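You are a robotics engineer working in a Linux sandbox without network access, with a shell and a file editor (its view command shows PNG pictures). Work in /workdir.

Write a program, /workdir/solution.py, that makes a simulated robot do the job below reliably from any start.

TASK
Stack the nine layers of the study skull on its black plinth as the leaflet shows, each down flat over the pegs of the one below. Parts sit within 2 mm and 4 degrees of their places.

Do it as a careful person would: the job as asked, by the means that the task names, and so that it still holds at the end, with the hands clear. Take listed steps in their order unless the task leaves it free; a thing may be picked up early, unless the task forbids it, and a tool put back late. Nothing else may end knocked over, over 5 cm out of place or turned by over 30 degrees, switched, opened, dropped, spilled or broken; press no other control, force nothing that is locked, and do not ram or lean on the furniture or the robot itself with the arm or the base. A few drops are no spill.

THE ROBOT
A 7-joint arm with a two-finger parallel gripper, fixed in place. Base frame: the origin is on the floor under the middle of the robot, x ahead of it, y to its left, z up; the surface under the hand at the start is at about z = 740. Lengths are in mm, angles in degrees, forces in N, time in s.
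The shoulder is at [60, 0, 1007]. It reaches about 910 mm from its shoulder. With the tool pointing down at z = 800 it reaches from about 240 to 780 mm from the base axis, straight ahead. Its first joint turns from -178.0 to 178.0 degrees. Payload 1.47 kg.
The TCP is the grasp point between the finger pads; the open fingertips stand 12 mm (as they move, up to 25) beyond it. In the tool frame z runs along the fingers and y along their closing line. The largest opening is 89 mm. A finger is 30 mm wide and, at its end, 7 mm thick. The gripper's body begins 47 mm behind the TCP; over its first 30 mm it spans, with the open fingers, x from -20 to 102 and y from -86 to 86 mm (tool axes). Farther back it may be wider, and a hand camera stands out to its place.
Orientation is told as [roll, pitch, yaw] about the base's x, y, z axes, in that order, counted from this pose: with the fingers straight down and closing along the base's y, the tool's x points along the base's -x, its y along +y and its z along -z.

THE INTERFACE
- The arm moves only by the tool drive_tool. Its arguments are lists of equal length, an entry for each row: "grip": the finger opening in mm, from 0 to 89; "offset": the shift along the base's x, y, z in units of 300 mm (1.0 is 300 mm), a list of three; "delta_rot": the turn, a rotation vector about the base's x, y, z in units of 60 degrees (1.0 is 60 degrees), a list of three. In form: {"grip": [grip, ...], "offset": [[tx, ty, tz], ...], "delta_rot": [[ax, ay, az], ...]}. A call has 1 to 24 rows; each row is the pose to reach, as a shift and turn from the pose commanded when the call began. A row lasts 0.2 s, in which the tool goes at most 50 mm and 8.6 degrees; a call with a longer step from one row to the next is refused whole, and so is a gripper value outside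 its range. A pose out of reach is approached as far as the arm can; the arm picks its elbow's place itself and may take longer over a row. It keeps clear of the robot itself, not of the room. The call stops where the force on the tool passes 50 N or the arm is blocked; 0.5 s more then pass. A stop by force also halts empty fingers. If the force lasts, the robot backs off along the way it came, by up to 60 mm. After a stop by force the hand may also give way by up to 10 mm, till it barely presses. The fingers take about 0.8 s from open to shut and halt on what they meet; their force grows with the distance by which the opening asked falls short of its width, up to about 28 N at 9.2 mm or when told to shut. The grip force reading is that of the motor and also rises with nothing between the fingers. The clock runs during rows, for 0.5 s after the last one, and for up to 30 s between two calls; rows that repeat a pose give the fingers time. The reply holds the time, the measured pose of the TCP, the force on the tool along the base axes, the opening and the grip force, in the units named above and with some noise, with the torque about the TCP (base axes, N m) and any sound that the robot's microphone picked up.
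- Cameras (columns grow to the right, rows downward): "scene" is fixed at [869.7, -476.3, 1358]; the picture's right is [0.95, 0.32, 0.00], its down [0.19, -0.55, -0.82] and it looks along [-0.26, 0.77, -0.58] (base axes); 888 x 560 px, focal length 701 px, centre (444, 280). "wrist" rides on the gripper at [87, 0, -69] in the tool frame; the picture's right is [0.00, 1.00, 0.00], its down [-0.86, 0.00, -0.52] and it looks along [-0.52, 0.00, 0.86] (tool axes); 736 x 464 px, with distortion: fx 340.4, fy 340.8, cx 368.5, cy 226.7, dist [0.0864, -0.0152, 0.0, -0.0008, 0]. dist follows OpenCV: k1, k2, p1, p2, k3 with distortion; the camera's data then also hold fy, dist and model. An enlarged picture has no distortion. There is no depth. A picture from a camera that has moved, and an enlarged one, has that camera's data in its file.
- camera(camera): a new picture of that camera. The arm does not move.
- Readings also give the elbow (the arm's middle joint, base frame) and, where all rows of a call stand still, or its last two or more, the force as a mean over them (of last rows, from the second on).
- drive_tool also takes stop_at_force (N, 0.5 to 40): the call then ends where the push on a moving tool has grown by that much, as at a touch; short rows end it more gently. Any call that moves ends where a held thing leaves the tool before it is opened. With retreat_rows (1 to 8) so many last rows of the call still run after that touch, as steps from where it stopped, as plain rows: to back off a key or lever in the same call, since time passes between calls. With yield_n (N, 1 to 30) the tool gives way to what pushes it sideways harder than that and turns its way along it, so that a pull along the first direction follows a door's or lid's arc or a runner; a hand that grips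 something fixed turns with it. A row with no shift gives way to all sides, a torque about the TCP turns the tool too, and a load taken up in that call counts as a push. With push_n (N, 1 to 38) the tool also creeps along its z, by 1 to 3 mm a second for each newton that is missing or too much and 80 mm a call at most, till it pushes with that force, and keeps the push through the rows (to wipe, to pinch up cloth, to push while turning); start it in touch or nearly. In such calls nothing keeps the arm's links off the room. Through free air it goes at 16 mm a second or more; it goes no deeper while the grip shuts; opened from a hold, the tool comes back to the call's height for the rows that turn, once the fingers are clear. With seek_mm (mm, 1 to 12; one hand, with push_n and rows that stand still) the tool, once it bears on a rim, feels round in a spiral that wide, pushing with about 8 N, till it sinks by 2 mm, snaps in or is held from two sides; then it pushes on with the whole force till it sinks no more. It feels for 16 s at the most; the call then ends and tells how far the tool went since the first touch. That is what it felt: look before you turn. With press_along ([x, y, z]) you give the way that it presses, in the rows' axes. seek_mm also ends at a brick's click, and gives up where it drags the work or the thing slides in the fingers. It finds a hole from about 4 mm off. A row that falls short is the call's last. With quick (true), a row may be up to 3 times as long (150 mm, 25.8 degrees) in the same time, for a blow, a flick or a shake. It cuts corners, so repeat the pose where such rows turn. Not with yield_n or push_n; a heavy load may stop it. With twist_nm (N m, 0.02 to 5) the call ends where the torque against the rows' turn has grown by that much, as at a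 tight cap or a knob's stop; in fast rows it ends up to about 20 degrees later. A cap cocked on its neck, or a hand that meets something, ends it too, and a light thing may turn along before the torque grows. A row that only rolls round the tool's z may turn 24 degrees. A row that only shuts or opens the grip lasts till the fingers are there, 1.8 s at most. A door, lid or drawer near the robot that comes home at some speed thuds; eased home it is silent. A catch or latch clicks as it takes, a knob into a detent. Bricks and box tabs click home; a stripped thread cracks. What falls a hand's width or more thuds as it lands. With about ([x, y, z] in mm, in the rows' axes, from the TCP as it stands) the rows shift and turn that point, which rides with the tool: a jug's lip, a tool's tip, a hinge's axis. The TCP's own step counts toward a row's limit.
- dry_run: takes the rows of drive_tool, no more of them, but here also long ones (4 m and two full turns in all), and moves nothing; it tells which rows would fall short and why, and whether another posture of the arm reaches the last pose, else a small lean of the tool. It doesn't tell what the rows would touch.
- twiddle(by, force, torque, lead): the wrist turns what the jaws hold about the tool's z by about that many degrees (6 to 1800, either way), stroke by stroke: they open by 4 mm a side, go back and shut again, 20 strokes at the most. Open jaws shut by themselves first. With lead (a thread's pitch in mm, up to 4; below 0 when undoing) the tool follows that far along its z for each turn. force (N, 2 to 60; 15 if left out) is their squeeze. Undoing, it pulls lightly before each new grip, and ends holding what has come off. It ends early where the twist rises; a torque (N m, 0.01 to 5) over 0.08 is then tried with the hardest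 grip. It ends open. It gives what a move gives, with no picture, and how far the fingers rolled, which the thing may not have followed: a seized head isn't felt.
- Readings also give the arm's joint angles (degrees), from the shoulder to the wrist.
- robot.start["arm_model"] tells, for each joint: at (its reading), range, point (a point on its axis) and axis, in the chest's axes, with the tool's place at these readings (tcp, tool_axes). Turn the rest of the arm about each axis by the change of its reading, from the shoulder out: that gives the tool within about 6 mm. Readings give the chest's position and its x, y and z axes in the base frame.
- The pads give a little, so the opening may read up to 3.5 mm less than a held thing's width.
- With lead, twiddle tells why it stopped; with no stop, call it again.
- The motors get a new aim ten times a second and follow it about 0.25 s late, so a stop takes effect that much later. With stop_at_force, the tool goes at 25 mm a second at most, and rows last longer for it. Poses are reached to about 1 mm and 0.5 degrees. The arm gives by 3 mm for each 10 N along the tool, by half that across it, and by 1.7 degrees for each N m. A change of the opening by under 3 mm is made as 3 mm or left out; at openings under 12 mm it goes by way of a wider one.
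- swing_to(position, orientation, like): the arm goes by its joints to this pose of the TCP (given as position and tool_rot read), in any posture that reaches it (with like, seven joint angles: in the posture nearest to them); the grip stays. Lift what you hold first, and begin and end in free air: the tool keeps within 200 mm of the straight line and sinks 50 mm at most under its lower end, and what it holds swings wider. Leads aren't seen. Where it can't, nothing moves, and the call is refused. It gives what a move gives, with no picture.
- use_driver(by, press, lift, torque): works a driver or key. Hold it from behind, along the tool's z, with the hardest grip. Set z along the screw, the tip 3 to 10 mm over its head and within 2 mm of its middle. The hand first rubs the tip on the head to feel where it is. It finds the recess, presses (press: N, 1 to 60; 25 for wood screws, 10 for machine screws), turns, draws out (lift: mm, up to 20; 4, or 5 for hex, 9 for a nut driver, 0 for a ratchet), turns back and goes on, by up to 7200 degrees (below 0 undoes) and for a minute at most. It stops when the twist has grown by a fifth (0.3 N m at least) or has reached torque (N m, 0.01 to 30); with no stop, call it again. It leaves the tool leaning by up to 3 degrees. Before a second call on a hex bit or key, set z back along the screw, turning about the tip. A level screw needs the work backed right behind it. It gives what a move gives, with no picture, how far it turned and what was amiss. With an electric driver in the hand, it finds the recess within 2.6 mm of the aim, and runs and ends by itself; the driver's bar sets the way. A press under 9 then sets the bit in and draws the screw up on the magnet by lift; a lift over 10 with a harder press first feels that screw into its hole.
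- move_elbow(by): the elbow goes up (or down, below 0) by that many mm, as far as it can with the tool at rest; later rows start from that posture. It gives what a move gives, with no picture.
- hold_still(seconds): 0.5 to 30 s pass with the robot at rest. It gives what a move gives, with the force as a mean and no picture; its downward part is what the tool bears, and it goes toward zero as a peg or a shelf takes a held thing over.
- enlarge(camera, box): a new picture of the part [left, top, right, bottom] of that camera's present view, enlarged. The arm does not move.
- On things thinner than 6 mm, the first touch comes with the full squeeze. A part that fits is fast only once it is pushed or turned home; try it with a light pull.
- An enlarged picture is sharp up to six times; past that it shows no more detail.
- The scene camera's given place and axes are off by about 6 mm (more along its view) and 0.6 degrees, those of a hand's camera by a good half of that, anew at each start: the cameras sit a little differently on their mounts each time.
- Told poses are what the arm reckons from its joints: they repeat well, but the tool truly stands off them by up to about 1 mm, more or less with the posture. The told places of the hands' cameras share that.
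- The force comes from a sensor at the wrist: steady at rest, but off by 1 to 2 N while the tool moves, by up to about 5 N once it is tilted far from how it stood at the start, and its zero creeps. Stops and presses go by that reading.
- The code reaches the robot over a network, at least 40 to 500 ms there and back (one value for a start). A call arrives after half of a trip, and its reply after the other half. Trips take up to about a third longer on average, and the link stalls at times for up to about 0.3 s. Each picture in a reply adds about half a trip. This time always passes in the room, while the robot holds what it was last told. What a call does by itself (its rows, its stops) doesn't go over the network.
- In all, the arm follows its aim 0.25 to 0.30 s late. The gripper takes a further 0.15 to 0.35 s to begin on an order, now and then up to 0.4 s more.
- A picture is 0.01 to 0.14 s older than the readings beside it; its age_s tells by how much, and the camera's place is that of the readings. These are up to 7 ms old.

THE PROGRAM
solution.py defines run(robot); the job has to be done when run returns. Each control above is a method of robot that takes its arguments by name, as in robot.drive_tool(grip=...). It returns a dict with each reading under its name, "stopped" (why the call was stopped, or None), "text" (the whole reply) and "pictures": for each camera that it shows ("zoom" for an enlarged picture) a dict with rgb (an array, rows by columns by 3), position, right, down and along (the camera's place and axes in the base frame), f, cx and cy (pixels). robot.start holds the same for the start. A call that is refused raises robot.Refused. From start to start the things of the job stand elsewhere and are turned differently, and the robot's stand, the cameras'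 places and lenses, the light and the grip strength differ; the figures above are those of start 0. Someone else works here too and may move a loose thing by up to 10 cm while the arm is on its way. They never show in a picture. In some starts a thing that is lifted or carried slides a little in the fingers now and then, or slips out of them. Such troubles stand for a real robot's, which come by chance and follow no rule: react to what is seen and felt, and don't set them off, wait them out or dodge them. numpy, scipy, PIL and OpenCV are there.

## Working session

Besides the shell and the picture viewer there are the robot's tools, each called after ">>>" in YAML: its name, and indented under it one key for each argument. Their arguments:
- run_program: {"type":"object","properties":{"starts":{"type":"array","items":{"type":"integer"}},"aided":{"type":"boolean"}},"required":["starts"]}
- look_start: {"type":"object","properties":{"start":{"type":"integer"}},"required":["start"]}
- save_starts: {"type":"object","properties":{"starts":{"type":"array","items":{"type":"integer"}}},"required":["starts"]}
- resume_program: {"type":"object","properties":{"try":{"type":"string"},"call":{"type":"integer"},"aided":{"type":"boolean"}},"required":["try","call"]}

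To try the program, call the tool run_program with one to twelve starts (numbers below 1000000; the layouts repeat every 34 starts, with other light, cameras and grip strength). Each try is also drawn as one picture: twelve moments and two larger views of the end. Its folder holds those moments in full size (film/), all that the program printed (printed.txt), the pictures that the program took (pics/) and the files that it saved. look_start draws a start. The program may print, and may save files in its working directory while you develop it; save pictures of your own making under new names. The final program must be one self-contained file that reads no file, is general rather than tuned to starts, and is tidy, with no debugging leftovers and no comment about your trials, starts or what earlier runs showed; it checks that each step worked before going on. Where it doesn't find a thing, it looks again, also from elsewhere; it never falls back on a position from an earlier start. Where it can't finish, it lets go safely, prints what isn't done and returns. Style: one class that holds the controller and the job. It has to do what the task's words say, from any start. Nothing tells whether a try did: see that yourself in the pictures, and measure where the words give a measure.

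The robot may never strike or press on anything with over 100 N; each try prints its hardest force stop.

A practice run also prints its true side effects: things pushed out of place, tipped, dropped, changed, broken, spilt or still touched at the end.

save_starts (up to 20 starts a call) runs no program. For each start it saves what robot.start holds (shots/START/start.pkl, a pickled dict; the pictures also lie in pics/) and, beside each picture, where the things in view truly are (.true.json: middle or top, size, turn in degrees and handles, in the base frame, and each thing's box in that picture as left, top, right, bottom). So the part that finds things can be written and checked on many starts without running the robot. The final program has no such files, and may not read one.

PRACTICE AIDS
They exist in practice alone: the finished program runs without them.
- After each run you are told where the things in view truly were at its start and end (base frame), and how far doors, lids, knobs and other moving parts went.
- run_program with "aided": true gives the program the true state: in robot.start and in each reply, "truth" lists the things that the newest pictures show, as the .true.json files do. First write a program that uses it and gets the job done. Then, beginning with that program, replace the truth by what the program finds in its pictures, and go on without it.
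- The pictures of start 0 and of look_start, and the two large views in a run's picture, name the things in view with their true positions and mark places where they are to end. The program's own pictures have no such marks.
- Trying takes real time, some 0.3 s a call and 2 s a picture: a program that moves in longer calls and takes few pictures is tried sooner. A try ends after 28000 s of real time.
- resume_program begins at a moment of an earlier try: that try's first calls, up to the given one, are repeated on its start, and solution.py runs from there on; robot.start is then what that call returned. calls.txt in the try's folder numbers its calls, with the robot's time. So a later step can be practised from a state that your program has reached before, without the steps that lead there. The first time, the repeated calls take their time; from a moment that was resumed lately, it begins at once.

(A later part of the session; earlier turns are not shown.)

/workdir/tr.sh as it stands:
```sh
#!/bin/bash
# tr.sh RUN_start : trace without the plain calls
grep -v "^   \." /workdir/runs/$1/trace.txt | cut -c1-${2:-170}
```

>>> run_program:
  starts: [1,12,10,15,32,2]
  aided: true

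```text
start 1: the program ran to its end; ended at 649 s after 316 calls; force stops 0; side effects: none; picture: runs/019_start1/film.png
truly, at the start (base frame, mm): skull plinth middle [606.0, 258.0, 751.0], turned 128.0 degrees; chin layer middle [683.0, 75.0, 757.0], turned -44.0 degrees; lower teeth layer middle [493.0, 450.0, 757.0], turned -44.0 degrees; upper teeth layer middle [888.0, 116.0, 757.0], turned -44.0 degrees; cheek layer middle [802.0, 205.0, 757.0], turned 118.0 degrees; eye layer middle [393.0, 293.0, 757.0], turned 122.0 degrees; brow layer middle [753.0, -37.0, 757.0], turned -68.0 degrees; forehead layer middle [425.0, 593.0, 757.0], turned -123.0 degrees; dome layer middle [254.0, 387.0, 756.0], turned -164.0 degrees; crown layer middle [357.0, 485.0, 762.0], turned 32.0 degrees
truly, at the end (base frame, mm): skull plinth middle [606.0, 257.0, 751.0], turned 128.0 degrees; chin layer middle [608.0, 258.0, 765.0], turned 128.0 degrees; lower teeth layer middle [601.0, 253.0, 776.0], turned 128.0 degrees; upper teeth layer middle [597.0, 250.0, 787.0], turned 129.0 degrees; cheek layer middle [594.0, 247.0, 799.0], turned 128.0 degrees; eye layer middle [592.0, 245.0, 810.0], turned 128.0 degrees; brow layer middle [592.0, 246.0, 821.0], turned 128.0 degrees; forehead layer middle [589.0, 244.0, 832.0], turned 128.0 degrees; dome layer middle [592.0, 247.0, 842.0], turned 128.0 degrees; crown layer middle [597.0, 251.0, 860.0], turned 128.0 degrees; skull leaflet middle [833.0, 479.0, 873.0], turned -43.0 degrees; layer board middle [794.0, 92.0, 744.0], turned -43.0 degrees; skull board middle [390.0, 430.0, 744.0], turned -44.0 degrees
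plan {4: 'high', 2: 'slide', 3: 'hover'}
tips -2.77
fault slide upper teeth [-0.8  2.7]
fault hover cheek
Trouble: the cheek layer has slipped out of the fingers.
fault high eye
Trouble: the eye layer has slipped out of the fingers.
Trouble: the brow layer has slipped out of the fingers.
Trouble: the dome layer has slipped out of the fingers.
Trouble: the fingers did not get hold of the dome layer.
Trouble: the dome layer has slipped out of the fingers.
All nine layers are stacked.
real 663 calls 316 clock 648.9 offsets [[-0.5,-0.3],[0.7,0.3],[1.0,0.9],'N',[-0.1,-1.2],[0.4,-0.7],[0.9,-1.0],'N',[-0.1,-0.1],'N',[-0.9,-0.3],[-0.5,0.1],[1.0,-0.2],[-0.3,-1.0],[-1.2,-0.7],'N',[-0.0,0.4]]

start 12: the program ran to its end; ended at 443 s after 221 calls; force stops 0; side effects: none; picture: runs/019_start12/film.png
truly, at the start (base frame, mm): skull plinth middle [361.0, -228.0, 751.0], turned -86.0 degrees; chin layer middle [379.0, -405.0, 757.0], turned -92.0 degrees; lower teeth layer middle [558.0, -84.0, 757.0], turned -31.0 degrees; upper teeth layer middle [584.0, -544.0, 757.0], turned 179.0 degrees; cheek layer middle [555.0, -411.0, 757.0], turned -92.0 degrees; eye layer middle [418.0, -24.0, 757.0], turned -5.0 degrees; brow layer middle [371.0, -523.0, 757.0], turned -92.0 degrees; forehead layer middle [606.0, 130.0, 754.0], turned -93.0 degrees; dome layer middle [308.0, 59.0, 756.0], turned -90.0 degrees; crown layer middle [415.0, 164.0, 754.0], turned -71.0 degrees; skull board middle [430.0, 0.0, 744.0], turned -90.0 degrees; skull leaflet middle [767.0, -315.0, 873.0], turned -93.0 degrees
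truly, at the end (base frame, mm): skull plinth middle [362.0, -228.0, 751.0], turned -86.0 degrees; chin layer middle [360.0, -228.0, 765.0], turned -85.0 degrees; lower teeth layer middle [368.0, -227.0, 776.0], turned -85.0 degrees; upper teeth layer middle [372.0, -227.0, 787.0], turned -85.0 degrees; cheek layer middle [377.0, -226.0, 799.0], turned -84.0 degrees; eye layer middle [380.0, -226.0, 810.0], turned -83.0 degrees; brow layer middle [355.0, -215.0, 821.0], turned -85.0 degrees; forehead layer middle [358.0, -215.0, 832.0], turned -85.0 degrees; dome layer middle [355.0, -215.0, 842.0], turned -85.0 degrees; crown layer middle [348.0, -215.0, 860.0], turned -86.0 degrees; skull board middle [430.0, 0.0, 744.0], turned -90.0 degrees; layer board middle [465.0, -468.0, 744.0], turned -92.0 degrees
plan {6: 'slide', 5: 'moved', 7: 'high'}
tips 0.0
Trouble: the fingers did not get hold of the chin layer.
Trouble: the arm did not get to its goal (it fell short).
tips -0.09
fault moved brow [-23.  17.]
fault slide forehead [-4.   0.6]
fault high dome
Trouble: the dome layer has slipped out of the fingers.
All nine layers are stacked.
real 672 calls 221 clock 442.9 offsets [[-0.4,-0.2],[-0.7,0.4],[-0.2,0.1],[0.1,-0.3],[-0.8,-0.1],[0.0,0.0],[0.0,0.0],[0.0,0.0],[0.0,0.0]]

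start 10: the program ran to its end; ended at 529 s after 251 calls; force stops 0; side effects: none; picture: runs/019_start10/film.png
truly, at the start (base frame, mm): skull plinth middle [576.0, -91.0, 751.0], turned 117.0 degrees; chin layer middle [396.0, -264.0, 757.0], turned -93.0 degrees; lower teeth layer middle [625.0, 78.0, 757.0], turned -89.0 degrees; upper teeth layer middle [565.0, -408.0, 757.0], turned 60.0 degrees; cheek layer middle [572.0, -273.0, 757.0], turned -93.0 degrees; eye layer middle [387.0, 84.0, 757.0], turned 68.0 degrees; brow layer middle [392.0, -405.0, 757.0], turned -83.0 degrees; forehead layer middle [594.0, 246.0, 757.0], turned 103.0 degrees; dome layer middle [351.0, 288.0, 754.0], turned -8.0 degrees; crown layer middle [475.0, 257.0, 762.0], turned -93.0 degrees; layer board middle [481.0, -328.0, 744.0], turned -93.0 degrees; skull board middle [480.0, 150.0, 744.0], turned -90.0 degrees; skull leaflet middle [828.0, -106.0, 873.0], turned -84.0 degrees
truly, at the end (base frame, mm): skull plinth middle [575.0, -91.0, 751.0], turned 117.0 degrees; chin layer middle [576.0, -91.0, 765.0], turned 117.0 degrees; lower teeth layer middle [569.0, -95.0, 776.0], turned 117.0 degrees; upper teeth layer middle [565.0, -97.0, 787.0], turned 117.0 degrees; cheek layer middle [560.0, -100.0, 799.0], turned 116.0 degrees; eye layer middle [582.0, -119.0, 810.0], turned 117.0 degrees; brow layer middle [584.0, -118.0, 821.0], turned 117.0 degrees; forehead layer middle [581.0, -120.0, 832.0], turned 118.0 degrees; dome layer middle [584.0, -118.0, 842.0], turned 118.0 degrees; crown layer middle [591.0, -115.0, 860.0], turned 119.0 degrees; skull leaflet middle [828.0, -106.0, 873.0], turned -84.0 degrees; layer board middle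 [481.0, -328.0, 744.0], turned -93.0 degrees; skull board middle [480.0, 150.0, 744.0], turned -90.0 degrees
plan {0: 'hover', 5: 'side', 4: 'moved'}
tips 1.0
fault hover chin
Trouble: the chin layer has slipped out of the fingers.
fault moved eye [ 26. -22.]
fault side brow
Trouble: the brow layer has slipped out of the fingers.
All nine layers are stacked.
real 568 calls 251 clock 529.1 offsets [[0.0,0.0],[-0.1,-0.3],[0.3,-0.5],[-0.2,-0.4],[-1.0,-0.0],[0.0,0.0],[0.0,0.0],[0.0,0.0],[0.0,0.0],[0.0,0.0]]

start 15: the program ran to its end; ended at 894 s after 396 calls; force stops 0; side effects: none; picture: runs/019_start15/film.png
truly, at the start (base frame, mm): skull plinth middle [483.0, 352.0, 751.0], turned 133.0 degrees; chin layer middle [590.0, 139.0, 757.0], turned -43.0 degrees; lower teeth layer middle [437.0, 516.0, 757.0], turned -42.0 degrees; upper teeth layer middle [837.0, 178.0, 757.0], turned 155.0 degrees; cheek layer middle [710.0, 268.0, 757.0], turned -43.0 degrees; eye layer middle [156.0, 522.0, 753.0], turned -40.0 degrees; brow layer middle [673.0, 56.0, 757.0], turned -43.0 degrees; forehead layer middle [383.0, 628.0, 757.0], turned 142.0 degrees; dome layer middle [342.0, 409.0, 756.0], turned -131.0 degrees; crown layer middle [258.0, 481.0, 762.0], turned 143.0 degrees; layer board middle [693.0, 163.0, 744.0], turned -43.0 degrees; skull board middle [336.0, 491.0, 744.0], turned -42.0 degrees
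truly, at the end (base frame, mm): skull plinth middle [483.0, 351.0, 751.0], turned 133.0 degrees; chin layer middle [484.0, 352.0, 765.0], turned 132.0 degrees; lower teeth layer middle [478.0, 347.0, 776.0], turned 133.0 degrees; upper teeth layer middle [475.0, 344.0, 787.0], turned 133.0 degrees; cheek layer middle [471.0, 341.0, 799.0], turned 133.0 degrees; eye layer middle [469.0, 338.0, 810.0], turned 134.0 degrees; brow layer middle [470.0, 339.0, 821.0], turned 134.0 degrees; forehead layer middle [468.0, 337.0, 832.0], turned 134.0 degrees; dome layer middle [470.0, 339.0, 842.0], turned 134.0 degrees; crown layer middle [475.0, 344.0, 860.0], turned 135.0 degrees; skull board middle [336.0, 491.0, 744.0], turned -42.0 degrees; skull leaflet middle [727.0, 593.0, 873.0], turned -36.0 degrees; layer board middle [693.0, 163.0, 744.0], turned -43.0 degrees
plan {2: 'moved', 4: 'moved', 7: 'side'}
tips -0.01
fault moved upper teeth [49.  3.]
Trouble: the upper teeth layer does not lie flat in its place.
Trouble: the stack is not where it was.
fault moved eye [36. 36.]
Trouble: the stack is not where it was.
fault side dome
Trouble: the dome layer has slipped out of the fingers.
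Trouble: the fingers did not get hold of the dome layer.
Trouble: the fingers did not get hold of the dome layer.
Trouble: the fingers did not get hold of the dome layer.
Trouble: the fingers did not get hold of the dome layer.
Trouble: the fingers did not get hold of the dome layer.
Trouble: the fingers did not get hold of the dome layer.
Trouble: the fingers did not get hold of the dome layer.
Trouble: the dome layer has slipped out of the fingers.
Trouble: the arm did not get to its goal (stopped in row 3: the held thing left the tool; the commanded pose is now the measured one).
All nine layers are stacked.
real 930 calls 396 clock 893.9 offsets [[0.2,-0.3],[-0.1,0.0],[-0.1,0.0],[-0.1,0.0],[-0.2,-0.5],'N',[-0.2,-0.2],[-0.5,0.4],[0.7,0.0],[-0.5,-0.1],[0.3,0.1],[0.5,-0.5],[-0.2,-0.1]]

start 32: the program ran to its end; ended at 625 s after 293 calls; force stops 0; side effects: none; picture: runs/019_start32/film.png
truly, at the start (base frame, mm): skull plinth middle [507.0, -283.0, 751.0], turned -12.0 degrees; chin layer middle [358.0, -463.0, 757.0], turned -89.0 degrees; lower teeth layer middle [562.0, -83.0, 757.0], turned 106.0 degrees; upper teeth layer middle [597.0, -597.0, 757.0], turned -10.0 degrees; cheek layer middle [534.0, -459.0, 757.0], turned -89.0 degrees; eye layer middle [400.0, -71.0, 757.0], turned -81.0 degrees; brow layer middle [356.0, -580.0, 757.0], turned -89.0 degrees; forehead layer middle [547.0, 105.0, 757.0], turned -88.0 degrees; dome layer middle [299.0, 80.0, 756.0], turned 83.0 degrees; crown layer middle [430.0, 111.0, 759.0], turned 150.0 degrees; skull board middle [429.0, -27.0, 744.0], turned -85.0 degrees; skull leaflet middle [781.0, -271.0, 873.0], turned -92.0 degrees; yellow t-shirt middle [532.0, 284.0, 775.0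], its own corners (two of the hem, then the upper outer ends) [[507.0, 344.0, 741.0], [554.0, 293.0, 741.0], [520.0, 181.0, 742.0], [492.0, 260.0, 741.0]], the middle of its top edge [511.0, 268.0, 817.0], 17% lying open
truly, at the end (base frame, mm): skull plinth middle [507.0, -283.0, 751.0], turned -12.0 degrees; chin layer middle [507.0, -285.0, 765.0], turned -12.0 degrees; lower teeth layer middle [509.0, -277.0, 776.0], turned -12.0 degrees; upper teeth layer middle [510.0, -273.0, 787.0], turned -12.0 degrees; cheek layer middle [511.0, -268.0, 799.0], turned -12.0 degrees; eye layer middle [511.0, -265.0, 810.0], turned -12.0 degrees; brow layer middle [511.0, -266.0, 821.0], turned -12.0 degrees; forehead layer middle [511.0, -263.0, 832.0], turned -12.0 degrees; dome layer middle [510.0, -266.0, 842.0], turned -12.0 degrees; crown layer middle [509.0, -274.0, 860.0], turned -12.0 degrees; skull leaflet middle [781.0, -271.0, 873.0], turned -92.0 degrees; layer board middle [447.0, -520.0, 744.0], turned -89.0 degrees; skull board middle [429.0, -27.0, 744.0], turned -85.0 degrees
plan {6: 'hover', 2: 'moved', 0: 'slide'}
tips 0.12
fault slide chin [ 1.3 -1.7]
fault moved upper teeth [-20.  25.]
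Trouble: the forehead layer has slipped out of the fingers.
fault hover forehead
Trouble: the forehead layer has slipped out of the fingers.
Trouble: the crown layer has slipped out of the fingers.
All nine layers are stacked.
real 690 calls 293 clock 624.5 offsets [[0.6,0.2],[0.3,0.7],[-0.7,0.4],[0.0,0.3],[-0.2,0.5],[-0.2,0.4],[-2.0,0.4],'N',[2.1,0.2],'N',[-0.6,1.0],[-0.7,0.0],[-1.2,1.2],'N',[0.3,0.2]]

start 2: the program ran to its end; ended at 610 s after 285 calls; force stops 0; side effects: none; picture: runs/019_start2/film.png
truly, at the start (base frame, mm): skull plinth middle [585.0, 320.0, 751.0], turned -78.0 degrees; chin layer middle [603.0, 93.0, 757.0], turned -45.0 degrees; lower teeth layer middle [477.0, 465.0, 757.0], turned -45.0 degrees; upper teeth layer middle [835.0, 117.0, 757.0], turned 93.0 degrees; cheek layer middle [728.0, 217.0, 757.0], turned -45.0 degrees; eye layer middle [339.0, 318.0, 757.0], turned -124.0 degrees; brow layer middle [684.0, 7.0, 757.0], turned -45.0 degrees; forehead layer middle [456.0, 649.0, 754.0], turned -70.0 degrees; dome layer middle [195.0, 442.0, 755.0], turned 162.0 degrees; crown layer middle [277.0, 571.0, 754.0], turned -83.0 degrees; skull board middle [375.0, 445.0, 744.0], turned -45.0 degrees
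truly, at the end (base frame, mm): skull plinth middle [585.0, 320.0, 751.0], turned -78.0 degrees; chin layer middle [583.0, 320.0, 765.0], turned -78.0 degrees; lower teeth layer middle [591.0, 322.0, 776.0], turned -78.0 degrees; upper teeth layer middle [595.0, 323.0, 787.0], turned -78.0 degrees; cheek layer middle [600.0, 323.0, 799.0], turned -78.0 degrees; eye layer middle [603.0, 324.0, 810.0], turned -78.0 degrees; brow layer middle [602.0, 324.0, 821.0], turned -78.0 degrees; forehead layer middle [605.0, 325.0, 832.0], turned -78.0 degrees; dome layer middle [602.0, 324.0, 842.0], turned -78.0 degrees; crown layer middle [595.0, 323.0, 860.0], turned -78.0 degrees; skull leaflet middle [756.0, 526.0, 873.0], turned -54.0 degrees; layer board middle [707.0, 113.0, 744.0], turned -45.0 degrees; skull board middle [375.0, 445.0, 744.0], turned -45.0 degrees
plan {5: 'side', 0: 'high', 2: 'side'}
tips 1.11
fault high chin
Trouble: the chin layer has slipped out of the fingers.
fault side upper teeth
Trouble: the upper teeth layer has slipped out of the fingers.
fault side brow
Trouble: the brow layer has slipped out of the fingers.
All nine layers are stacked.
real 637 calls 285 clock 610.0 offsets [[0.0,0.0],[-0.1,0.3],[-0.3,-0.6],[0.6,-0.1],[-0.2,-0.3],[0.2,0.2],[0.5,-0.2],[0.2,-0.3],[-1.0,-0.2],[-1.7,-0.6],'N',[0.0,-0.2]]
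```

```bash
cd /workdir && echo S12; grep -n "" runs/019_start12/trace.txt | sed -n '/PICK chin/,/SEATED chin/p' | cut -c1-260 | head -50; ./tr.sh 019_start12 | grep -A22 "FAULT moved"
```

```text
S12
37:PICK chin
38:   . 34 drive 12 88.7 [373.3, -397.4, 810.7] [0.1, -0.3, 178.0] F [0.4, -0.1, -0.1] w 86.1 ff 0.1 q [-42, 20, -10, 119, 5, 41, -53]  mean force: [0.38, -0.28, -0.17]
39:   T moved chin [379.0, -405.0, 757.0] -92.0 -> [373.0, -435.0, 757.0] -89.0 0
40: M 6 sight chin sup 0.99 sc 0.92 vs guess [11.32, 36.07, 0.46][0.03, 0.47, 3.06] z 747.93 tilt 0.28
41:   . 36 drive 7 90.9 [361.0, -434.0, 811.0] [-0.1, 0.1, -179.5] F [0.3, -0.6, -0.2] w 86.1 ff 0.1 q [-46, 23, -10, 114, 6, 43, -60]  mean force: [0.3, -0.55, -0.21]
42: M 7 sight chin sup 0.99 sc 0.99 vs guess [-0.32, 0.1, 0.26][-0.03, -0.01, 0.0] z 748.19 tilt 0.28
43: HOLD x 22 pitch 0 open 86 cost 0.0 firm True direct True r/roll [528.  56.]
44:   . 38 drive 4 92.5 [360.8, -433.8, 784.4] [-0.1, 0.5, -179.2] F [0.3, -0.7, 0.1] w 86.1 ff 0.0 q [-46, 26, -9, 115, 7, 39, -61]  mean force: [0.3, -0.57, 0.0]
45:   . 39 drive 22 96.0 [361.4, -434.7, 772.1] [0.1, 0.5, -179.2] F [0.1, -0.1, 1.4] w 86.1 ff 0.3 q [-46, 28, -9, 115, 8, 37, -62] stopped in row 15: the force on the tool changed by as much as was asked; the commanded pose now lies on the row's line, as far
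46: feel_down left 17.59 xy [ 0.6 -0.9]
47:TIPS 0.0
48:   . 40 drive 5 97.6 [361.1, -435.0, 771.5] [0.3, 0.5, -179.2] F [0.5, -0.5, 4.5] w 86.7 ff 1.9 q [-46, 28, -9, 115, 8, 37, -61]  mean force: [0.39, -0.52, 4.3]
49: feel_down left 2.0 xy [ 0.18 -0.89]
50:   . 41 drive 1 99.8 [364.6, -438.4, 783.1] [0.7, 0.7, -179.3] F [1.1, 1.8, 21.1] w 36.0 ff 23.5 q [-46, 27, -10, 114, 7, 38, -61]  mean force: [0.56, 0.87, 15.66]
51:   T moved chin [373.0, -435.0, 757.0] -89.0 -> [376.0, -454.0, 757.0] -92.0 0
52:   T moved brow [371.0, -524.0, 757.0] -92.0 -> [376.0, -532.0, 757.0] -90.0 0
53:   . 42 drive 1 102.4 [364.5, -438.9, 783.4] [0.4, 0.9, -179.3] F [0.1, -0.1, 0.0] w 86.1 ff 0.1 q [-46, 27, -9, 114, 8, 39, -61]  mean force: [0.12, -0.52, 1.18]
54:   T moved chin [376.0, -454.0, 757.0] -92.0 -> [378.0, -419.0, 757.0] -79.0 0
55:TROUBLE
56:   . 43 drive 6 104.2 [360.5, -433.6, 794.2] [-0.2, 0.4, -179.3] F [0.4, -0.4, -0.2] w 86.1 ff 0.0 q [-46, 25, -10, 115, 7, 41, -61]  mean force: [0.23, -0.37, -0.1]
57:TROUBLE
58:   . 44 drive 6 106.0 [360.0, -433.6, 819.3] [-0.1, 0.5, -179.3] F [0.3, -0.4, -0.3] w 86.1 ff 0.1 q [-46, 22, -10, 114, 6, 44, -60]  mean force: [0.22, -0.44, -0.28]
59:PICK chin
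60:   . 45 drive 6 107.9 [361.4, -434.7, 811.1] [-0.2, 0.0, -179.4] F [0.2, -0.3, -0.4] w 86.1 ff 0.1 q [-46, 24, -10, 114, 6, 43, -60]  mean force: [0.35, -0.37, -0.3]
61: M 8 sight chin sup 0.99 sc 0.99 vs guess [-4.85, -17.67, -0.18][-0.14, 0.07, 10.58] z 748.05 tilt 0.38
62:   . 47 drive 7 110.1 [365.6, -419.4, 811.4] [0.0, 0.5, -168.4] F [0.0, -0.6, -0.2] w 86.1 ff 0.1 q [-46, 22, -8, 117, 5, 42, -69]  mean force: [0.31, -0.68, -0.29]
63: M 9 sight chin sup 0.98 sc 0.98 vs guess [-0.05, -0.08, 0.03][0.1, -0.08, 0.02] z 748.07 tilt 0.28
64: HOLD x 22 pitch 0 open 86 cost 50.0 firm True direct True r/roll [520.  65.]
65:   . 49 drive 4 111.7 [366.1, -420.9, 784.9] [0.0, 0.1, -168.8] F [0.4, -0.4, -0.6] w 86.1 ff 0.0 q [-46, 25, -8, 117, 5, 39, -69]  mean force: [0.38, -0.54, -0.48]
66:   . 50 drive 22 117.0 [366.1, -421.4, 761.2] [0.0, 0.1, -168.8] F [0.4, -0.6, 0.3] w 86.1 ff 0.0 q [-47, 28, -7, 117, 6, 36, -70] stopped in row 22: the force on the tool changed by as much as was asked; the commanded pose now lies on the row's line, as fa
67: feel_down left 6.91 xy [ 0.  -0.5]
68:TIPS -0.09
69:   . 51 drive 9 119.4 [366.2, -419.9, 769.0] [0.0, 0.1, -168.8] F [0.4, -0.6, -0.6] w 86.1 ff 0.0 q [-47, 27, -8, 117, 6, 36, -69]  mean force: [0.31, -0.61, -0.32]
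70: feel_down left -0.29 xy [0.2  0.44]
71:   . 52 drive 1 121.3 [366.2, -419.9, 769.1] [0.0, 0.1, -168.8] F [0.4, -0.7, -0.1] w 71.9 ff 27.8 q [-47, 27, -8, 117, 6, 36, -69]  mean force: [0.35, -0.71, -0.21]
72:   . 53 drive 6 123.2 [366.2, -419.9, 784.3] [0.0, 0.1, -168.8] F [0.5, -0.5, -0.9] w 71.9 ff 27.4 q [-46, 25, -8, 117, 5, 38, -69]  mean force: [0.37, -0.24, -0.93]
73:   . 54 drive 16 127.0 [339.8, -112.6, 836.7] [-0.3, 0.2, -175.6] F [0.4, -0.4, -1.0] w 71.9 ff 27.3 q [-25, -20, 3, 161, 2, 39, -28]  mean force: [0.44, -0.48, -0.97]
74: M 10 measure_held chin sup 0.92 sc 0.79 vs guess [0.67, -0.19, 0.15][-0.07, -0.19, -0.15] z 815.86 tilt 0.45
75: M 11 measure_stack pegs sup 0.99 sc 0.70 vs guess [0.84, 0.51, -0.47][-0.05, 0.04, 0.09] z 755.53 tilt 0.07
76:   . 57 drive 7 129.4 [346.9, -228.4, 787.3] [0.2, 0.0, -175.6] F [0.5, -0.2, -0.8] w 71.9 ff 27.9 q [-32, 1, -6, 150, 0, 28, -43]  mean force: [0.42, -0.45, -0.83]
77: M 12 measure_held chin sup 0.97 sc 0.83 vs guess [-0.26, 0.09, 0.21][0.08, 0.1, 0.0] z 766.60 tilt 0.20
78:   . 59 drive 4 131.0 [347.6, -227.6, 787.5] [0.1, -0.4, -175.6] F [0.5, -0.4, -0.9] w 71.9 ff 27.5 q [-32, 2, -6, 150, 0, 29, -42]  mean force: [0.4, -0.45, -0.83]
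79:   . 60 drive 19 134.1 [347.5, -227.8, 777.2] [0.3, 0.0, -175.6] F [0.4, -0.4, -0.1] w 71.9 ff 27.2 q [-32, 3, -6, 150, 0, 26, -43] stopped in row 13: the force on the tool changed by as much as was asked; the commanded pose now lies on the row's line, as f
80: feel_down left 8.93 xy [-0.11  0.25]
81:   . 61 drive 1 135.5 [348.5, -228.0, 777.2] [0.3, 0.0, -175.6] F [0.5, -0.4, -0.3] w 86.1 ff 0.0 q [-32, 3, -6, 150, 0, 26, -43]  mean force: [0.43, -0.39, -0.12]
82:   . 62 drive 6 137.3 [348.4, -227.9, 793.9] [0.3, 0.0, -175.6] F [0.1, -0.5, -0.2] w 86.1 ff 0.1 q [-32, 0, -6, 150, 0, 29, -42]  mean force: [0.33, -0.36, -0.18]
83:   . 63 drive 1 138.7 [348.4, -227.9, 793.8] [0.3, 0.0, -175.6] F [0.2, -0.4, -0.3] w 88.7 ff 0.0 q [-32, 0, -6, 150, 0, 29, -42]  mean force: [0.34, -0.38, -0.2]
84:   . 64 drive 8 140.9 [373.8, -226.1, 885.7] [0.1, 9.9, -175.5] F [0.8, -0.1, -0.3] w 88.7 ff 0.1 q [-30, -14, -8, 148, 8, 39, -48]  mean force: [0.55, -0.31, -0.38]
85: M 13 is_seated chin sup 0.86 sc 0.86 vs guess [-0.65, -0.34, 0.0][-0.0, -0.0, -0.02] z 755.53 tilt 0.00
86: M 14 is_seated chin sup 0.89 sc 0.89 vs guess [-0.81, -0.33, 0.56][0.1, 0.24, -0.03] z 756.09 tilt 0.26
FAULT moved [-22.84021881  17.03669431]
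 M 48 measure_held brow sup 0.79 sc 0.50 vs guess [-0.07, -0.04, 0.11][0.08, -0.03, -0.02] z 823.17 tilt 0.13
 feel_down left 8.45 xy [ 0.54 -0.28]
   T moved cheek [378.0, -226.0, 799.0] -85.0 -> [378.0, -228.0, 799.0] -85.0 0
   T moved eye [380.0, -225.0, 810.0] -85.0 -> [381.0, -228.0, 810.0] -85.0 0
   T moved brow [357.0, -209.0, 821.0] -86.0 -> [357.0, -212.0, 821.0] -85.0 0
 M 49 is_seated brow sup 0.90 sc 0.90 vs guess [-0.49, 2.36, 0.0][-0.0, 0.0, 0.58] z 811.61 tilt 0.00
 M 50 is_seated brow sup 0.90 sc 0.90 vs guess [-0.56, 2.34, 0.18][-0.13, 0.29, 0.6] z 811.79 tilt 0.32
 M 51 is_seated plinth NONE
 SEATED brow True [0.0, 0.0, 0.0][0.0, 0.0, 0.0] trim [-0.59  0.05 -0.02]
PICK forehead
 M 52 sight forehead sup 0.98 sc 0.83 vs guess [-0.79, -0.88, 6.32][0.91, 5.46, -0.13] z 745.59 tilt 6.15
 HOLD x -14 pitch 0 open 24 cost 0.0 firm True direct True r/roll [562. -17.]
 feel_down left 0.05 xy [-0.08  0.27]
 M 53 measure_held forehead sup 0.83 sc 0.46 vs guess [0.28, -0.28, 0.05][-0.01, 0.07, 0.21] z 883.23 tilt 0.34
 M 54 measure_stack brow sup 0.77 sc 0.77 vs guess [0.97, 3.03, -0.37][-0.07, 0.08, 0.5] z 811.24 tilt 0.11
 M 55 measure_held forehead sup 0.86 sc 0.49 vs guess [-0.15, 0.13, -0.02][0.26, -0.05, 0.01] z 833.44 tilt 0.32
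FAULT slide [-4.02133884  0.64075683]
 feel_down left 15.72 xy [ 0.11 -0.7 ]
   T moved eye [381.0, -228.0, 810.0] -85.0 -> [379.0, -227.0, 810.0] -84.0 0
   T moved brow [357.0, -212.0, 821.0] -85.0 -> [354.0, -214.0, 821.0] -85.0 0
SEEK ['the tool went since the first touch: [0.7, -1.8, -7.0]'] stopped in row 2: it sank and bears again, or is held from two sides; the commanded pose is now the measur
 M 56 is_seated forehead sup 0.95 sc 0.95 vs guess [3.05, -1.53, -0.0][0.0, 0.0, 0.32] z 822.44 tilt 0.00
```

```bash
cd /workdir && echo S15; ./tr.sh 019_start15 | sed -n '/FAULT side/,$p' | grep -v "locate.*NONE" | head -120
```

```text
S15
FAULT side dome
TROUBLE
LOCATE dome
 M 98 locate dome sup 0.97 sc 0.97 vs guess [-1.12, -0.18, 2.64][-0.13, 0.26, 42.8] z 746.64 tilt 0.28
 M 99 locate dome sup 0.97 sc 0.97 vs guess [-1.11, -0.17, -9.33][-0.13, 0.25, 42.8] z 746.67 tilt 0.28
 M 100 locate dome sup 0.97 sc 0.97 vs guess [-1.11, -0.17, -21.3][-0.13, 0.24, 42.8] z 746.70 tilt 0.27
 located [388.85, 422.73, 746.7][-0.13, 0.24, 42.8]
PICK dome
 M 108 sight dome sup 0.97 sc 0.73 vs guess [0.25, 0.93, 0.65][-0.08, -0.07, 0.16] z 747.35 tilt 0.23
 HOLD x -7 pitch 24 open 18 cost 68.9 firm False direct False r/roll [530. -69.]
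 feel_down left 0.1 xy [ 0.06 -0.37]
   T moved dome [390.0, 424.0, 756.0] 133.0 -> [392.0, 424.0, 756.0] 133.0 0
TROUBLE
PICK dome
 M 109 sight dome sup 0.99 sc 0.56 vs guess [2.45, -0.93, -0.19][-0.15, 0.02, 0.44] z 747.15 tilt 0.34
 HOLD x 29 pitch 24 open 18 cost 69.9 firm False direct False r/roll [568. -68.]
 feel_down left 0.64 xy [-0.19  0.14]
   T moved dome [392.0, 425.0, 756.0] 133.0 -> [394.0, 425.0, 756.0] 133.0 0
   T moved dome [394.0, 425.0, 756.0] 133.0 -> [395.0, 427.0, 756.0] 133.0 0
TROUBLE
PICK dome
 M 110 sight dome sup 0.97 sc 0.78 vs guess [3.83, -0.64, 0.0][0.1, -0.03, -0.61] z 747.13 tilt 0.25
 HOLD x -7 pitch 24 open 18 cost 118.9 firm False direct False r/roll [536. -69.]
 feel_down left 0.31 xy [0.17 0.64]
   T moved dome [395.0, 427.0, 756.0] 133.0 -> [398.0, 427.0, 756.0] 133.0 0
   T moved dome [398.0, 427.0, 756.0] 133.0 -> [401.0, 436.0, 756.0] 133.0 0
TROUBLE
PICK dome
 M 111 sight dome sup 0.99 sc 0.54 vs guess [10.69, 2.59, 0.12][-0.12, 0.32, 0.2] z 747.21 tilt 0.59
 HOLD x 29 pitch 24 open 18 cost 119.9 firm False direct False r/roll [583. -68.]
 feel_down left 0.63 xy [ 0.13 -0.07]
   T moved dome [401.0, 436.0, 756.0] 133.0 -> [403.0, 437.0, 756.0] 132.0 0
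TROUBLE
PICK dome
 M 112 sight dome sup 0.97 sc 0.75 vs guess [1.64, -0.93, 0.15][0.2, -0.32, -1.05] z 747.36 tilt 0.21
 HOLD x -7 pitch 24 open 18 cost 168.9 firm False direct False r/roll [548. -70.]
 feel_down left 0.19 xy [0.09 0.42]
   T moved dome [403.0, 436.0, 756.0] 132.0 -> [406.0, 437.0, 756.0] 132.0 0
TROUBLE
PICK dome
 M 113 sight dome sup 0.98 sc 0.56 vs guess [1.94, -1.77, -0.3][-0.31, -0.09, 0.43] z 747.05 tilt 0.41
 HOLD x 29 pitch 24 open 18 cost 169.9 firm False direct False r/roll [585. -69.]
 feel_down left 0.27 xy [ 0.62 -0.41]
   T moved dome [406.0, 437.0, 756.0] 132.0 -> [408.0, 437.0, 756.0] 132.0 0
TROUBLE
PICK dome
 M 114 sight dome sup 0.98 sc 0.76 vs guess [2.59, -1.36, 0.15][0.26, 0.06, -0.32] z 747.20 tilt 0.21
 HOLD x -7 pitch 24 open 18 cost 218.9 firm False direct False r/roll [552. -69.]
 feel_down left 0.35 xy [0.06 0.3 ]
   T moved dome [409.0, 438.0, 756.0] 132.0 -> [413.0, 446.0, 756.0] 132.0 0
TROUBLE
PICK dome
 M 115 sight dome sup 1.00 sc 0.57 vs guess [9.42, 3.76, -0.05][-0.15, 0.15, 0.1] z 747.12 tilt 0.42
 HOLD x 29 pitch 24 open 18 cost 219.9 firm False direct False r/roll [597. -89.]
 feel_down left 0.31 xy [0.05 0.1 ]
SET ASIDE
TROUBLE
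   T moved dome [450.0, 525.0, 756.0] 145.0 -> [450.0, 523.0, 756.0] 145.0 0
TROUBLE
LOCATE dome
 M 116 locate dome sup 0.99 sc 0.99 vs guess [2.91, -4.39, 2.72][-0.23, 0.5, 55.13] z 746.72 tilt 0.53
 M 117 locate dome sup 0.99 sc 0.99 vs guess [2.91, -4.38, -9.26][-0.23, 0.5, 55.12] z 746.74 tilt 0.52
 located [448.89, 522.18, 746.72][-0.23, 0.5, 55.13]
PICK dome
 M 118 sight dome sup 1.00 sc 0.90 vs guess [0.31, 0.19, 0.57][-0.05, -0.45, 0.06] z 747.29 tilt 0.09
 HOLD x 9.3 pitch 0 open 18 cost 6.1 firm True direct True r/roll [661.   2.]
 feel_down left 0.07 xy [ 0.46 -0.42]
 M 119 measure_held dome sup 0.95 sc 0.55 vs guess [-0.15, -0.14, 0.11][-0.15, -0.0, -0.43] z 893.60 tilt 0.09
 M 120 measure_stack forehead sup 0.97 sc 0.97 vs guess [-0.18, -0.17, 0.03][0.04, 0.04, 0.01] z 822.69 tilt 0.05
 M 121 measure_held dome sup 0.96 sc 0.56 vs guess [-0.03, -0.02, -0.39][0.15, 0.04, -0.03] z 845.08 tilt 0.14
 feel_down left 7.6 xy [0.63 1.  ]
 M 122 is_seated dome sup 0.93 sc 0.93 vs guess [-0.48, -0.63, -0.0][0.0, -0.0, 0.23] z 833.89 tilt 0.00
 M 123 is_seated dome sup 0.93 sc 0.93 vs guess [-0.49, -0.63, -0.31][0.01, -0.5, 0.22] z 833.58 tilt 0.50
 M 124 is_seated plinth sup 0.97 sc 0.65 vs guess [-0.5, 0.41, 0.0][-0.0, -0.0, -0.41] z 755.49 tilt 0.00
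 SEATED dome True [0.51, -0.49, -0.0][0.0, 0.0, 0.41] trim [-0.   -0.09 -0.  ]
PICK crown
 M 125 sight crown sup 0.92 sc 0.80 vs guess [-3.02, -1.54, 6.7][-0.25, -0.28, -0.1] z 747.43 tilt 0.10
 HOLD x -1.8 pitch 0 open 28 cost 0.0 firm True direct True r/roll [521. -15.]
 feel_down left 0.12 xy [-0.93  0.05]
 M 126 measure_held crown sup 0.88 sc 0.58 vs guess [0.15, 0.48, -0.16][0.13, -0.16, -0.5] z 904.77 tilt 0.43
 M 127 measure_stack dome sup 0.98 sc 0.98 vs guess [0.6, -0.58, 0.17][0.0, 0.01, 0.21] z 834.06 tilt 0.01
 feel_down left 7.3 xy [ 0.42 -0.24]
 M 128 knob_in_place crown sup 1.00 sc 1.00 vs guess [-0.03, 0.07, -0.0][-0.0, 0.0, -0.0] z 845.26 tilt 0.00
 M 129 knob_in_place crown sup 1.00 sc 1.00 vs guess [0.11, 0.4, -0.0][-0.0, 0.0, -0.0] z 845.26 tilt 0.00
 M 130 is_seated crown sup 1.00 sc 1.00 vs guess [-0.67, 0.34, -0.0][-0.0, 0.0, -0.0] z 845.26 tilt 0.00
 M 131 is_seated plinth sup 0.97 sc 0.67 vs guess [0.19, 0.08, 0.0][-0.0, -0.0, -0.4] z 755.66 tilt 0.00
 SEATED crown True [-0.19, -0.08, -0.0][0.0, 0.0, 0.4] trim [-0.15 -0.24 -0.  ]
```

```bash
cd /workdir && ./tr.sh 019_start1 | sed -n '/PICK dome/,/PICK crown/p' | grep -v "locate.*NONE" | head -60; echo; awk '/^   \./{match($0,/F \[[^]]*\]/); f=substr($0,RSTART+3,RLENGTH-4); split(f,a,", "); m=sqrt(a[1]^2+a[2]^2+a[3]^2); if(m>7) print FILENAME, substr($0,1,150)}' runs/019_*/trace.txt runs/018_*/trace.txt; grep -h "is_seated plinth" runs/01[789]_*/trace.txt | awk '{print $6}' | sort | uniq -c | head -12; ls runs/019_start1/film | head -20
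```

```text
PICK dome
 M 69 sight dome sup 1.00 sc 0.87 vs guess [-2.69, -5.21, 7.26][-0.56, -1.02, -0.15] z 749.43 tilt 0.30
 HOLD x 9.3 pitch 0 open 18 cost 6.1 firm True direct True r/roll [438.  42.]
 feel_down left 0.7 xy [ 0.16 -0.08]
TROUBLE
LOCATE dome
 M 70 locate dome sup 0.95 sc 0.95 vs guess [-23.32, 12.54, 1.17][8.37, 4.39, 41.24] z 745.17 tilt 9.25
 M 71 locate dome sup 0.95 sc 0.95 vs guess [-23.3, 12.55, -10.79][8.37, 4.38, 41.24] z 745.21 tilt 9.24
 M 72 locate dome sup 0.95 sc 0.95 vs guess [-23.3, 12.55, -22.77][8.37, 4.37, 41.23] z 745.23 tilt 9.23
 M 73 locate dome sup 0.95 sc 0.95 vs guess [-23.29, 12.55, -34.75][8.37, 4.36, 41.24] z 745.25 tilt 9.23
 located [496.15, 349.55, 745.21][8.37, 4.38, 41.24]
PICK dome
 M 80 sight dome sup 0.96 sc 0.74 vs guess [-0.48, 0.53, 0.69][0.08, -0.03, 0.03] z 745.98 tilt 9.32
 HOLD x -7 pitch 24 open 18 cost 68.9 firm False direct False r/roll [553. -77.]
 feel_down left 0.22 xy [ 0.01 -0.21]
   T moved dome [499.0, 350.0, 754.0] 131.0 -> [502.0, 349.0, 754.0] 134.0 9
TROUBLE
PICK dome
 M 81 sight dome sup 0.95 sc 0.71 vs guess [3.48, -2.18, 0.27][-0.65, 0.26, 2.36] z 745.83 tilt 8.71
 HOLD x 29 pitch 24 open 18 cost 69.9 firm False direct False r/roll [592. -74.]
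 feel_down left 0.1 xy [0.45 0.02]
SET ASIDE
TROUBLE
LOCATE dome
 M 82 locate dome sup 0.99 sc 0.67 vs guess [70.78, 44.58, 1.69][8.8, -1.56, 111.65] z 745.69 tilt 7.58
 M 83 locate dome sup 1.00 sc 0.67 vs guess [70.79, 44.58, -10.24][8.77, -1.6, 111.65] z 745.76 tilt 7.56
 located [526.66, 374.67, 745.76][8.77, -1.6, 111.65]
PICK dome
 M 84 sight dome sup 1.00 sc 0.84 vs guess [1.25, 0.43, -0.08][0.37, 0.38, -0.07] z 745.85 tilt 7.38
 HOLD x 4.2968181353609864 pitch 24 open 20 cost 25.5 firm True direct False r/roll [ 603. -107.]
 feel_down left -0.18 xy [0.59 0.06]
SET ASIDE
 feel_down left 11.68 xy [ 0.7 -0.2]
PICK dome
 M 85 sight dome sup 1.00 sc 0.90 vs guess [-1.05, -0.16, 0.78][0.72, 0.29, 0.08] z 748.46 tilt 0.30
 HOLD x 9.3 pitch 0 open 18 cost 6.1 firm True direct True r/roll [640.  59.]
 feel_down left -0.35 xy [0.42 0.07]
 M 86 measure_held dome sup 0.88 sc 0.51 vs guess [-0.11, -0.85, -0.62][-0.09, 0.01, -0.71] z 894.30 tilt 0.23
 M 87 measure_stack forehead sup 0.98 sc 0.98 vs guess [1.14, -0.35, -0.08][0.12, 0.1, 0.58] z 823.54 tilt 0.16
 M 88 measure_held dome sup 0.92 sc 0.53 vs guess [-0.18, 0.39, 0.5][0.05, -0.04, 0.03] z 846.09 tilt 0.43
 feel_down left 8.11 xy [0.5  0.01]
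 M 89 is_seated dome sup 0.96 sc 0.96 vs guess [-0.29, -0.03, -0.0][0.0, -0.0, -0.3] z 834.74 tilt 0.00
 M 90 is_seated dome sup 0.96 sc 0.96 vs guess [-0.36, 0.0, -0.15][0.15, 0.01, -0.32] z 834.58 tilt 0.15
 M 91 is_seated plinth sup 0.98 sc 0.62 vs guess [0.32, 0.95, 0.0][0.0, 0.0, -0.14] z 756.34 tilt 0.00
 SEATED dome True [-0.32, -0.98, -0.0][-0.0, -0.0, 0.14] trim [-0.08  0.08  0.  ]
PICK crown

runs/019_start12/trace.txt    . 41 drive 1 99.8 [364.6, -438.4, 783.1] [0.7, 0.7, -179.3] F [1.1, 1.8, 21.1] w 36.0 ff 23.5 q [-46, 27, -10, 114, 7, 38, -61]  mean force: [0.56,
runs/019_start32/trace.txt    . 98 drive 2 236.2 [492.1, -237.0, 813.9] [0.7, -0.1, -102.3] F [-2.0, -0.1, 6.8] w 14.0 ff 28.1 q [-46, 18, 17, 123, -8, 40, -101]  mean force: [-
      9 
      2 0.70
      1 0.71
      2 0.72
      1 0.73
      2 0.74
      2 0.75
      1 0.76
      1 0.77
      2 0.78
      2 0.79
      2 0.82
00_0s.png
01_29s.png
02_60s.png
03_100s.png
04_127s.png
05_161s.png
06_207s.png
07_256s.png
08_320s.png
09_446s.png
10_553s.png
11_649s.png
```

View /workdir/runs/019_start15/film.png

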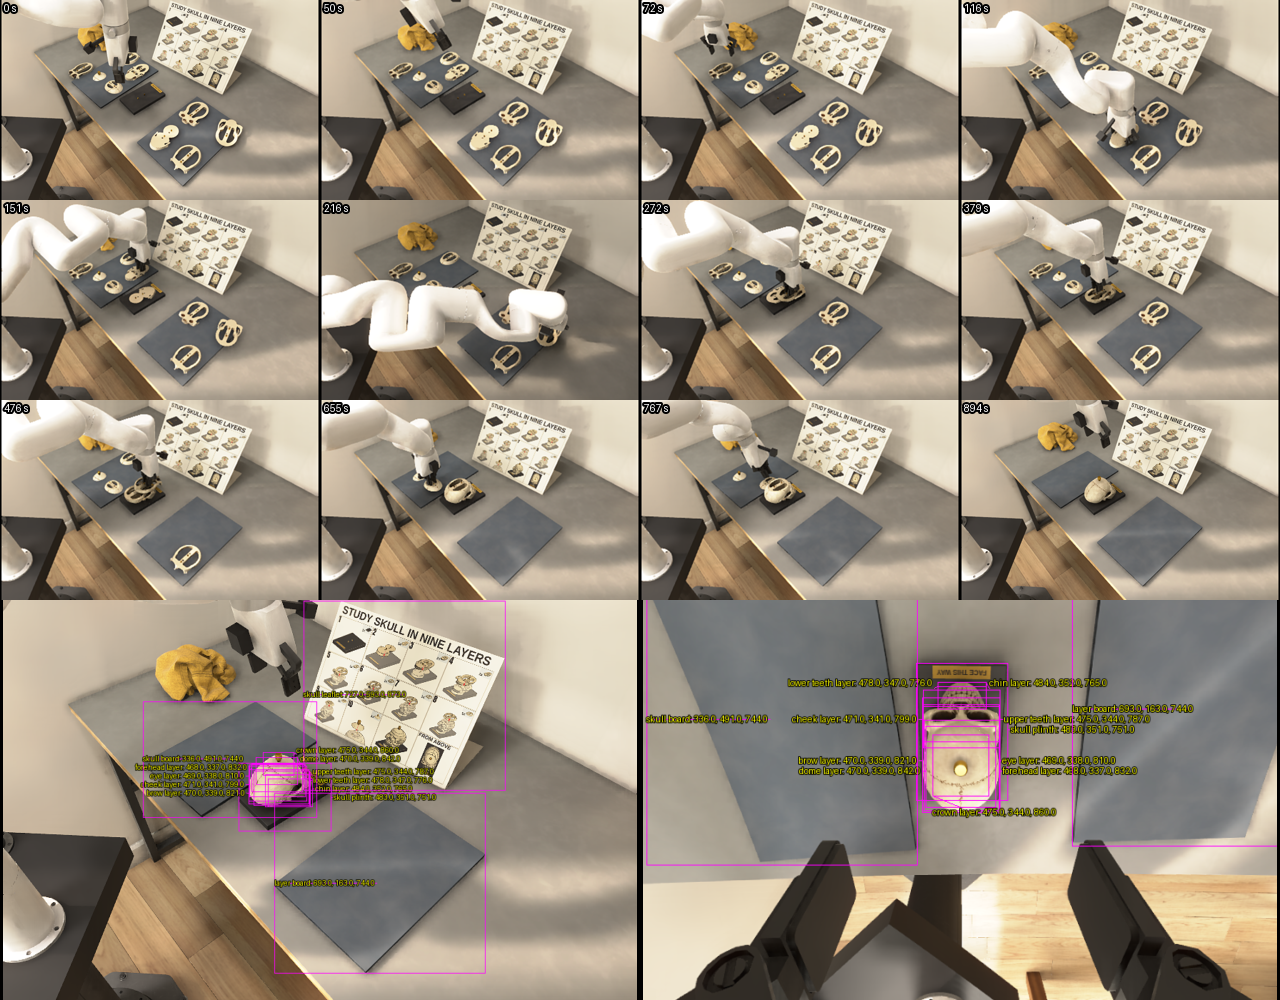

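```bash
cd /workdir && ./tr.sh 019_start1 | sed -n '/PICK brow/,/PICK forehead/p' | grep -v "locate.*NONE" | head -30;  grep  "is_seated plinth sup 0.7" runs/01[789]_*/trace.txt | cut -c1-100; ls runs/019_start32/film; python3 - <<'EOF'
import cv2,numpy as np
im=cv2.imread('/workdir/runs/019_start32/film/'+sorted(__import__('os').listdir('/workdir/runs/019_start32/film'))[5]); print(im.shape)
EOF
```

```text
PICK brow
 M 52 sight brow sup 0.93 sc 0.69 vs guess [-5.26, 9.37, 2.12][0.44, 0.18, 0.63] z 747.76 tilt 0.68
 HOLD x 0 pitch 0 open 24 cost 0.0 firm True direct True r/roll [ 699. -154.]
 feel_down left 0.45 xy [0.21 0.16]
TROUBLE
LOCATE brow
 M 53 locate brow sup 0.95 sc 0.95 vs guess [10.69, -36.8, 3.71][-0.01, -0.01, -154.78] z 747.71 tilt 0.01
 M 54 locate brow sup 0.95 sc 0.95 vs guess [10.7, -36.79, -8.28][0.01, -0.01, -154.78] z 747.72 tilt 0.01
 located [757.84, -37.19, 747.71][-0.01, -0.01, -154.78]
PICK brow
 M 55 sight brow sup 0.95 sc 0.77 vs guess [-0.46, -1.0, 0.12][-0.4, -0.47, -0.01] z 747.83 tilt 0.62
 HOLD x 0 pitch 0 open 24 cost 0.0 firm True direct True r/roll [ 699. -152.]
 feel_down left -0.02 xy [-0.02 -0.33]
 M 56 measure_held brow sup 0.77 sc 0.46 vs guess [-0.51, 0.14, -3.88][0.02, 0.02, 0.04] z 869.05 tilt 0.09
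 M 57 measure_stack eye sup 0.99 sc 0.99 vs guess [-1.51, 0.37, 0.09][0.06, 0.17, -1.77] z 801.14 tilt 0.18
 M 58 measure_held brow sup 0.86 sc 0.53 vs guess [-0.05, -0.59, -0.12][-0.01, -0.08, 0.04] z 823.03 tilt 0.24
 feel_down left 7.69 xy [0.36 0.43]
 M 59 is_seated brow sup 0.96 sc 0.96 vs guess [-0.83, 0.33, 0.0][-0.0, 0.0, 0.62] z 812.34 tilt 0.00
 M 60 is_seated brow sup 0.96 sc 0.96 vs guess [-0.86, 0.32, -0.07][-0.07, 0.22, 0.62] z 812.27 tilt 0.23
 M 61 is_seated plinth sup 0.97 sc 0.58 vs guess [0.48, -0.1, -0.0][0.0, 0.0, 0.19] z 756.34 tilt 0.00
 SEATED brow True [-0.48, 0.14, 0.0][-0.0, -0.0, -0.19] trim [0.07 0.1  0.  ]
PICK forehead
runs/017_start19/trace.txt: M 55 is_seated plinth sup 0.74 sc 0.51 vs guess [0.42, 0.1, -0.0][-0.0, 
runs/018_start26/trace.txt: M 12 is_seated plinth sup 0.72 sc 0.65 vs guess [0.08, 0.04, -0.0][0.0, 
runs/018_start27/trace.txt: M 12 is_seated plinth sup 0.78 sc 0.72 vs guess [-0.08, 0.11, 0.0][-0.0,
runs/018_start29/trace.txt: M 12 is_seated plinth sup 0.75 sc 0.69 vs guess [0.53, 0.38, 0.0][0.0, 0
runs/018_start30/trace.txt: M 13 is_seated plinth sup 0.71 sc 0.66 vs guess [0.11, 0.31, 0.0][-0.0, 
runs/018_start9/trace.txt: M 23 is_seated plinth sup 0.76 sc 0.62 vs guess [1.27, 0.38, 0.0][-0.0, 0
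runs/018_start9/trace.txt: M 27 is_seated plinth sup 0.77 sc 0.63 vs guess [-0.13, 0.22, 0.0][-0.0, 
runs/018_start9/trace.txt: M 34 is_seated plinth sup 0.79 sc 0.59 vs guess [0.06, 0.51, -0.0][-0.0, 
runs/018_start9/trace.txt: M 41 is_seated plinth sup 0.74 sc 0.47 vs guess [0.25, -0.37, -0.0][-0.0,
runs/018_start9/trace.txt: M 48 is_seated plinth sup 0.73 sc 0.45 vs guess [0.06, 0.19, -0.0][-0.0, 
runs/018_start9/trace.txt: M 55 is_seated plinth sup 0.79 sc 0.47 vs guess [0.32, 0.47, -0.0][0.0, -
runs/018_start9/trace.txt: M 65 is_seated plinth sup 0.72 sc 0.46 vs guess [0.01, 0.44, 0.0][-0.0, -
runs/018_start9/trace.txt: M 72 is_seated plinth sup 0.70 sc 0.48 vs guess [0.08, 0.71, 0.0][-0.0, -
runs/018_start9/trace.txt: M 79 is_seated plinth sup 0.70 sc 0.49 vs guess [-0.14, 0.54, 0.0][-0.0, 
runs/019_start2/trace.txt: M 21 is_seated plinth sup 0.78 sc 0.70 vs guess [0.09, -0.27, -0.0][0.0, 
runs/019_start32/trace.txt: M 12 is_seated plinth sup 0.75 sc 0.68 vs guess [-0.63, -0.19, -0.0][-0.
00_0s.png
01_29s.png
02_58s.png
03_90s.png
04_118s.png
05_150s.png
06_189s.png
07_251s.png
08_326s.png
09_406s.png
10_508s.png
11_625s.png
(400, 640, 3)
```

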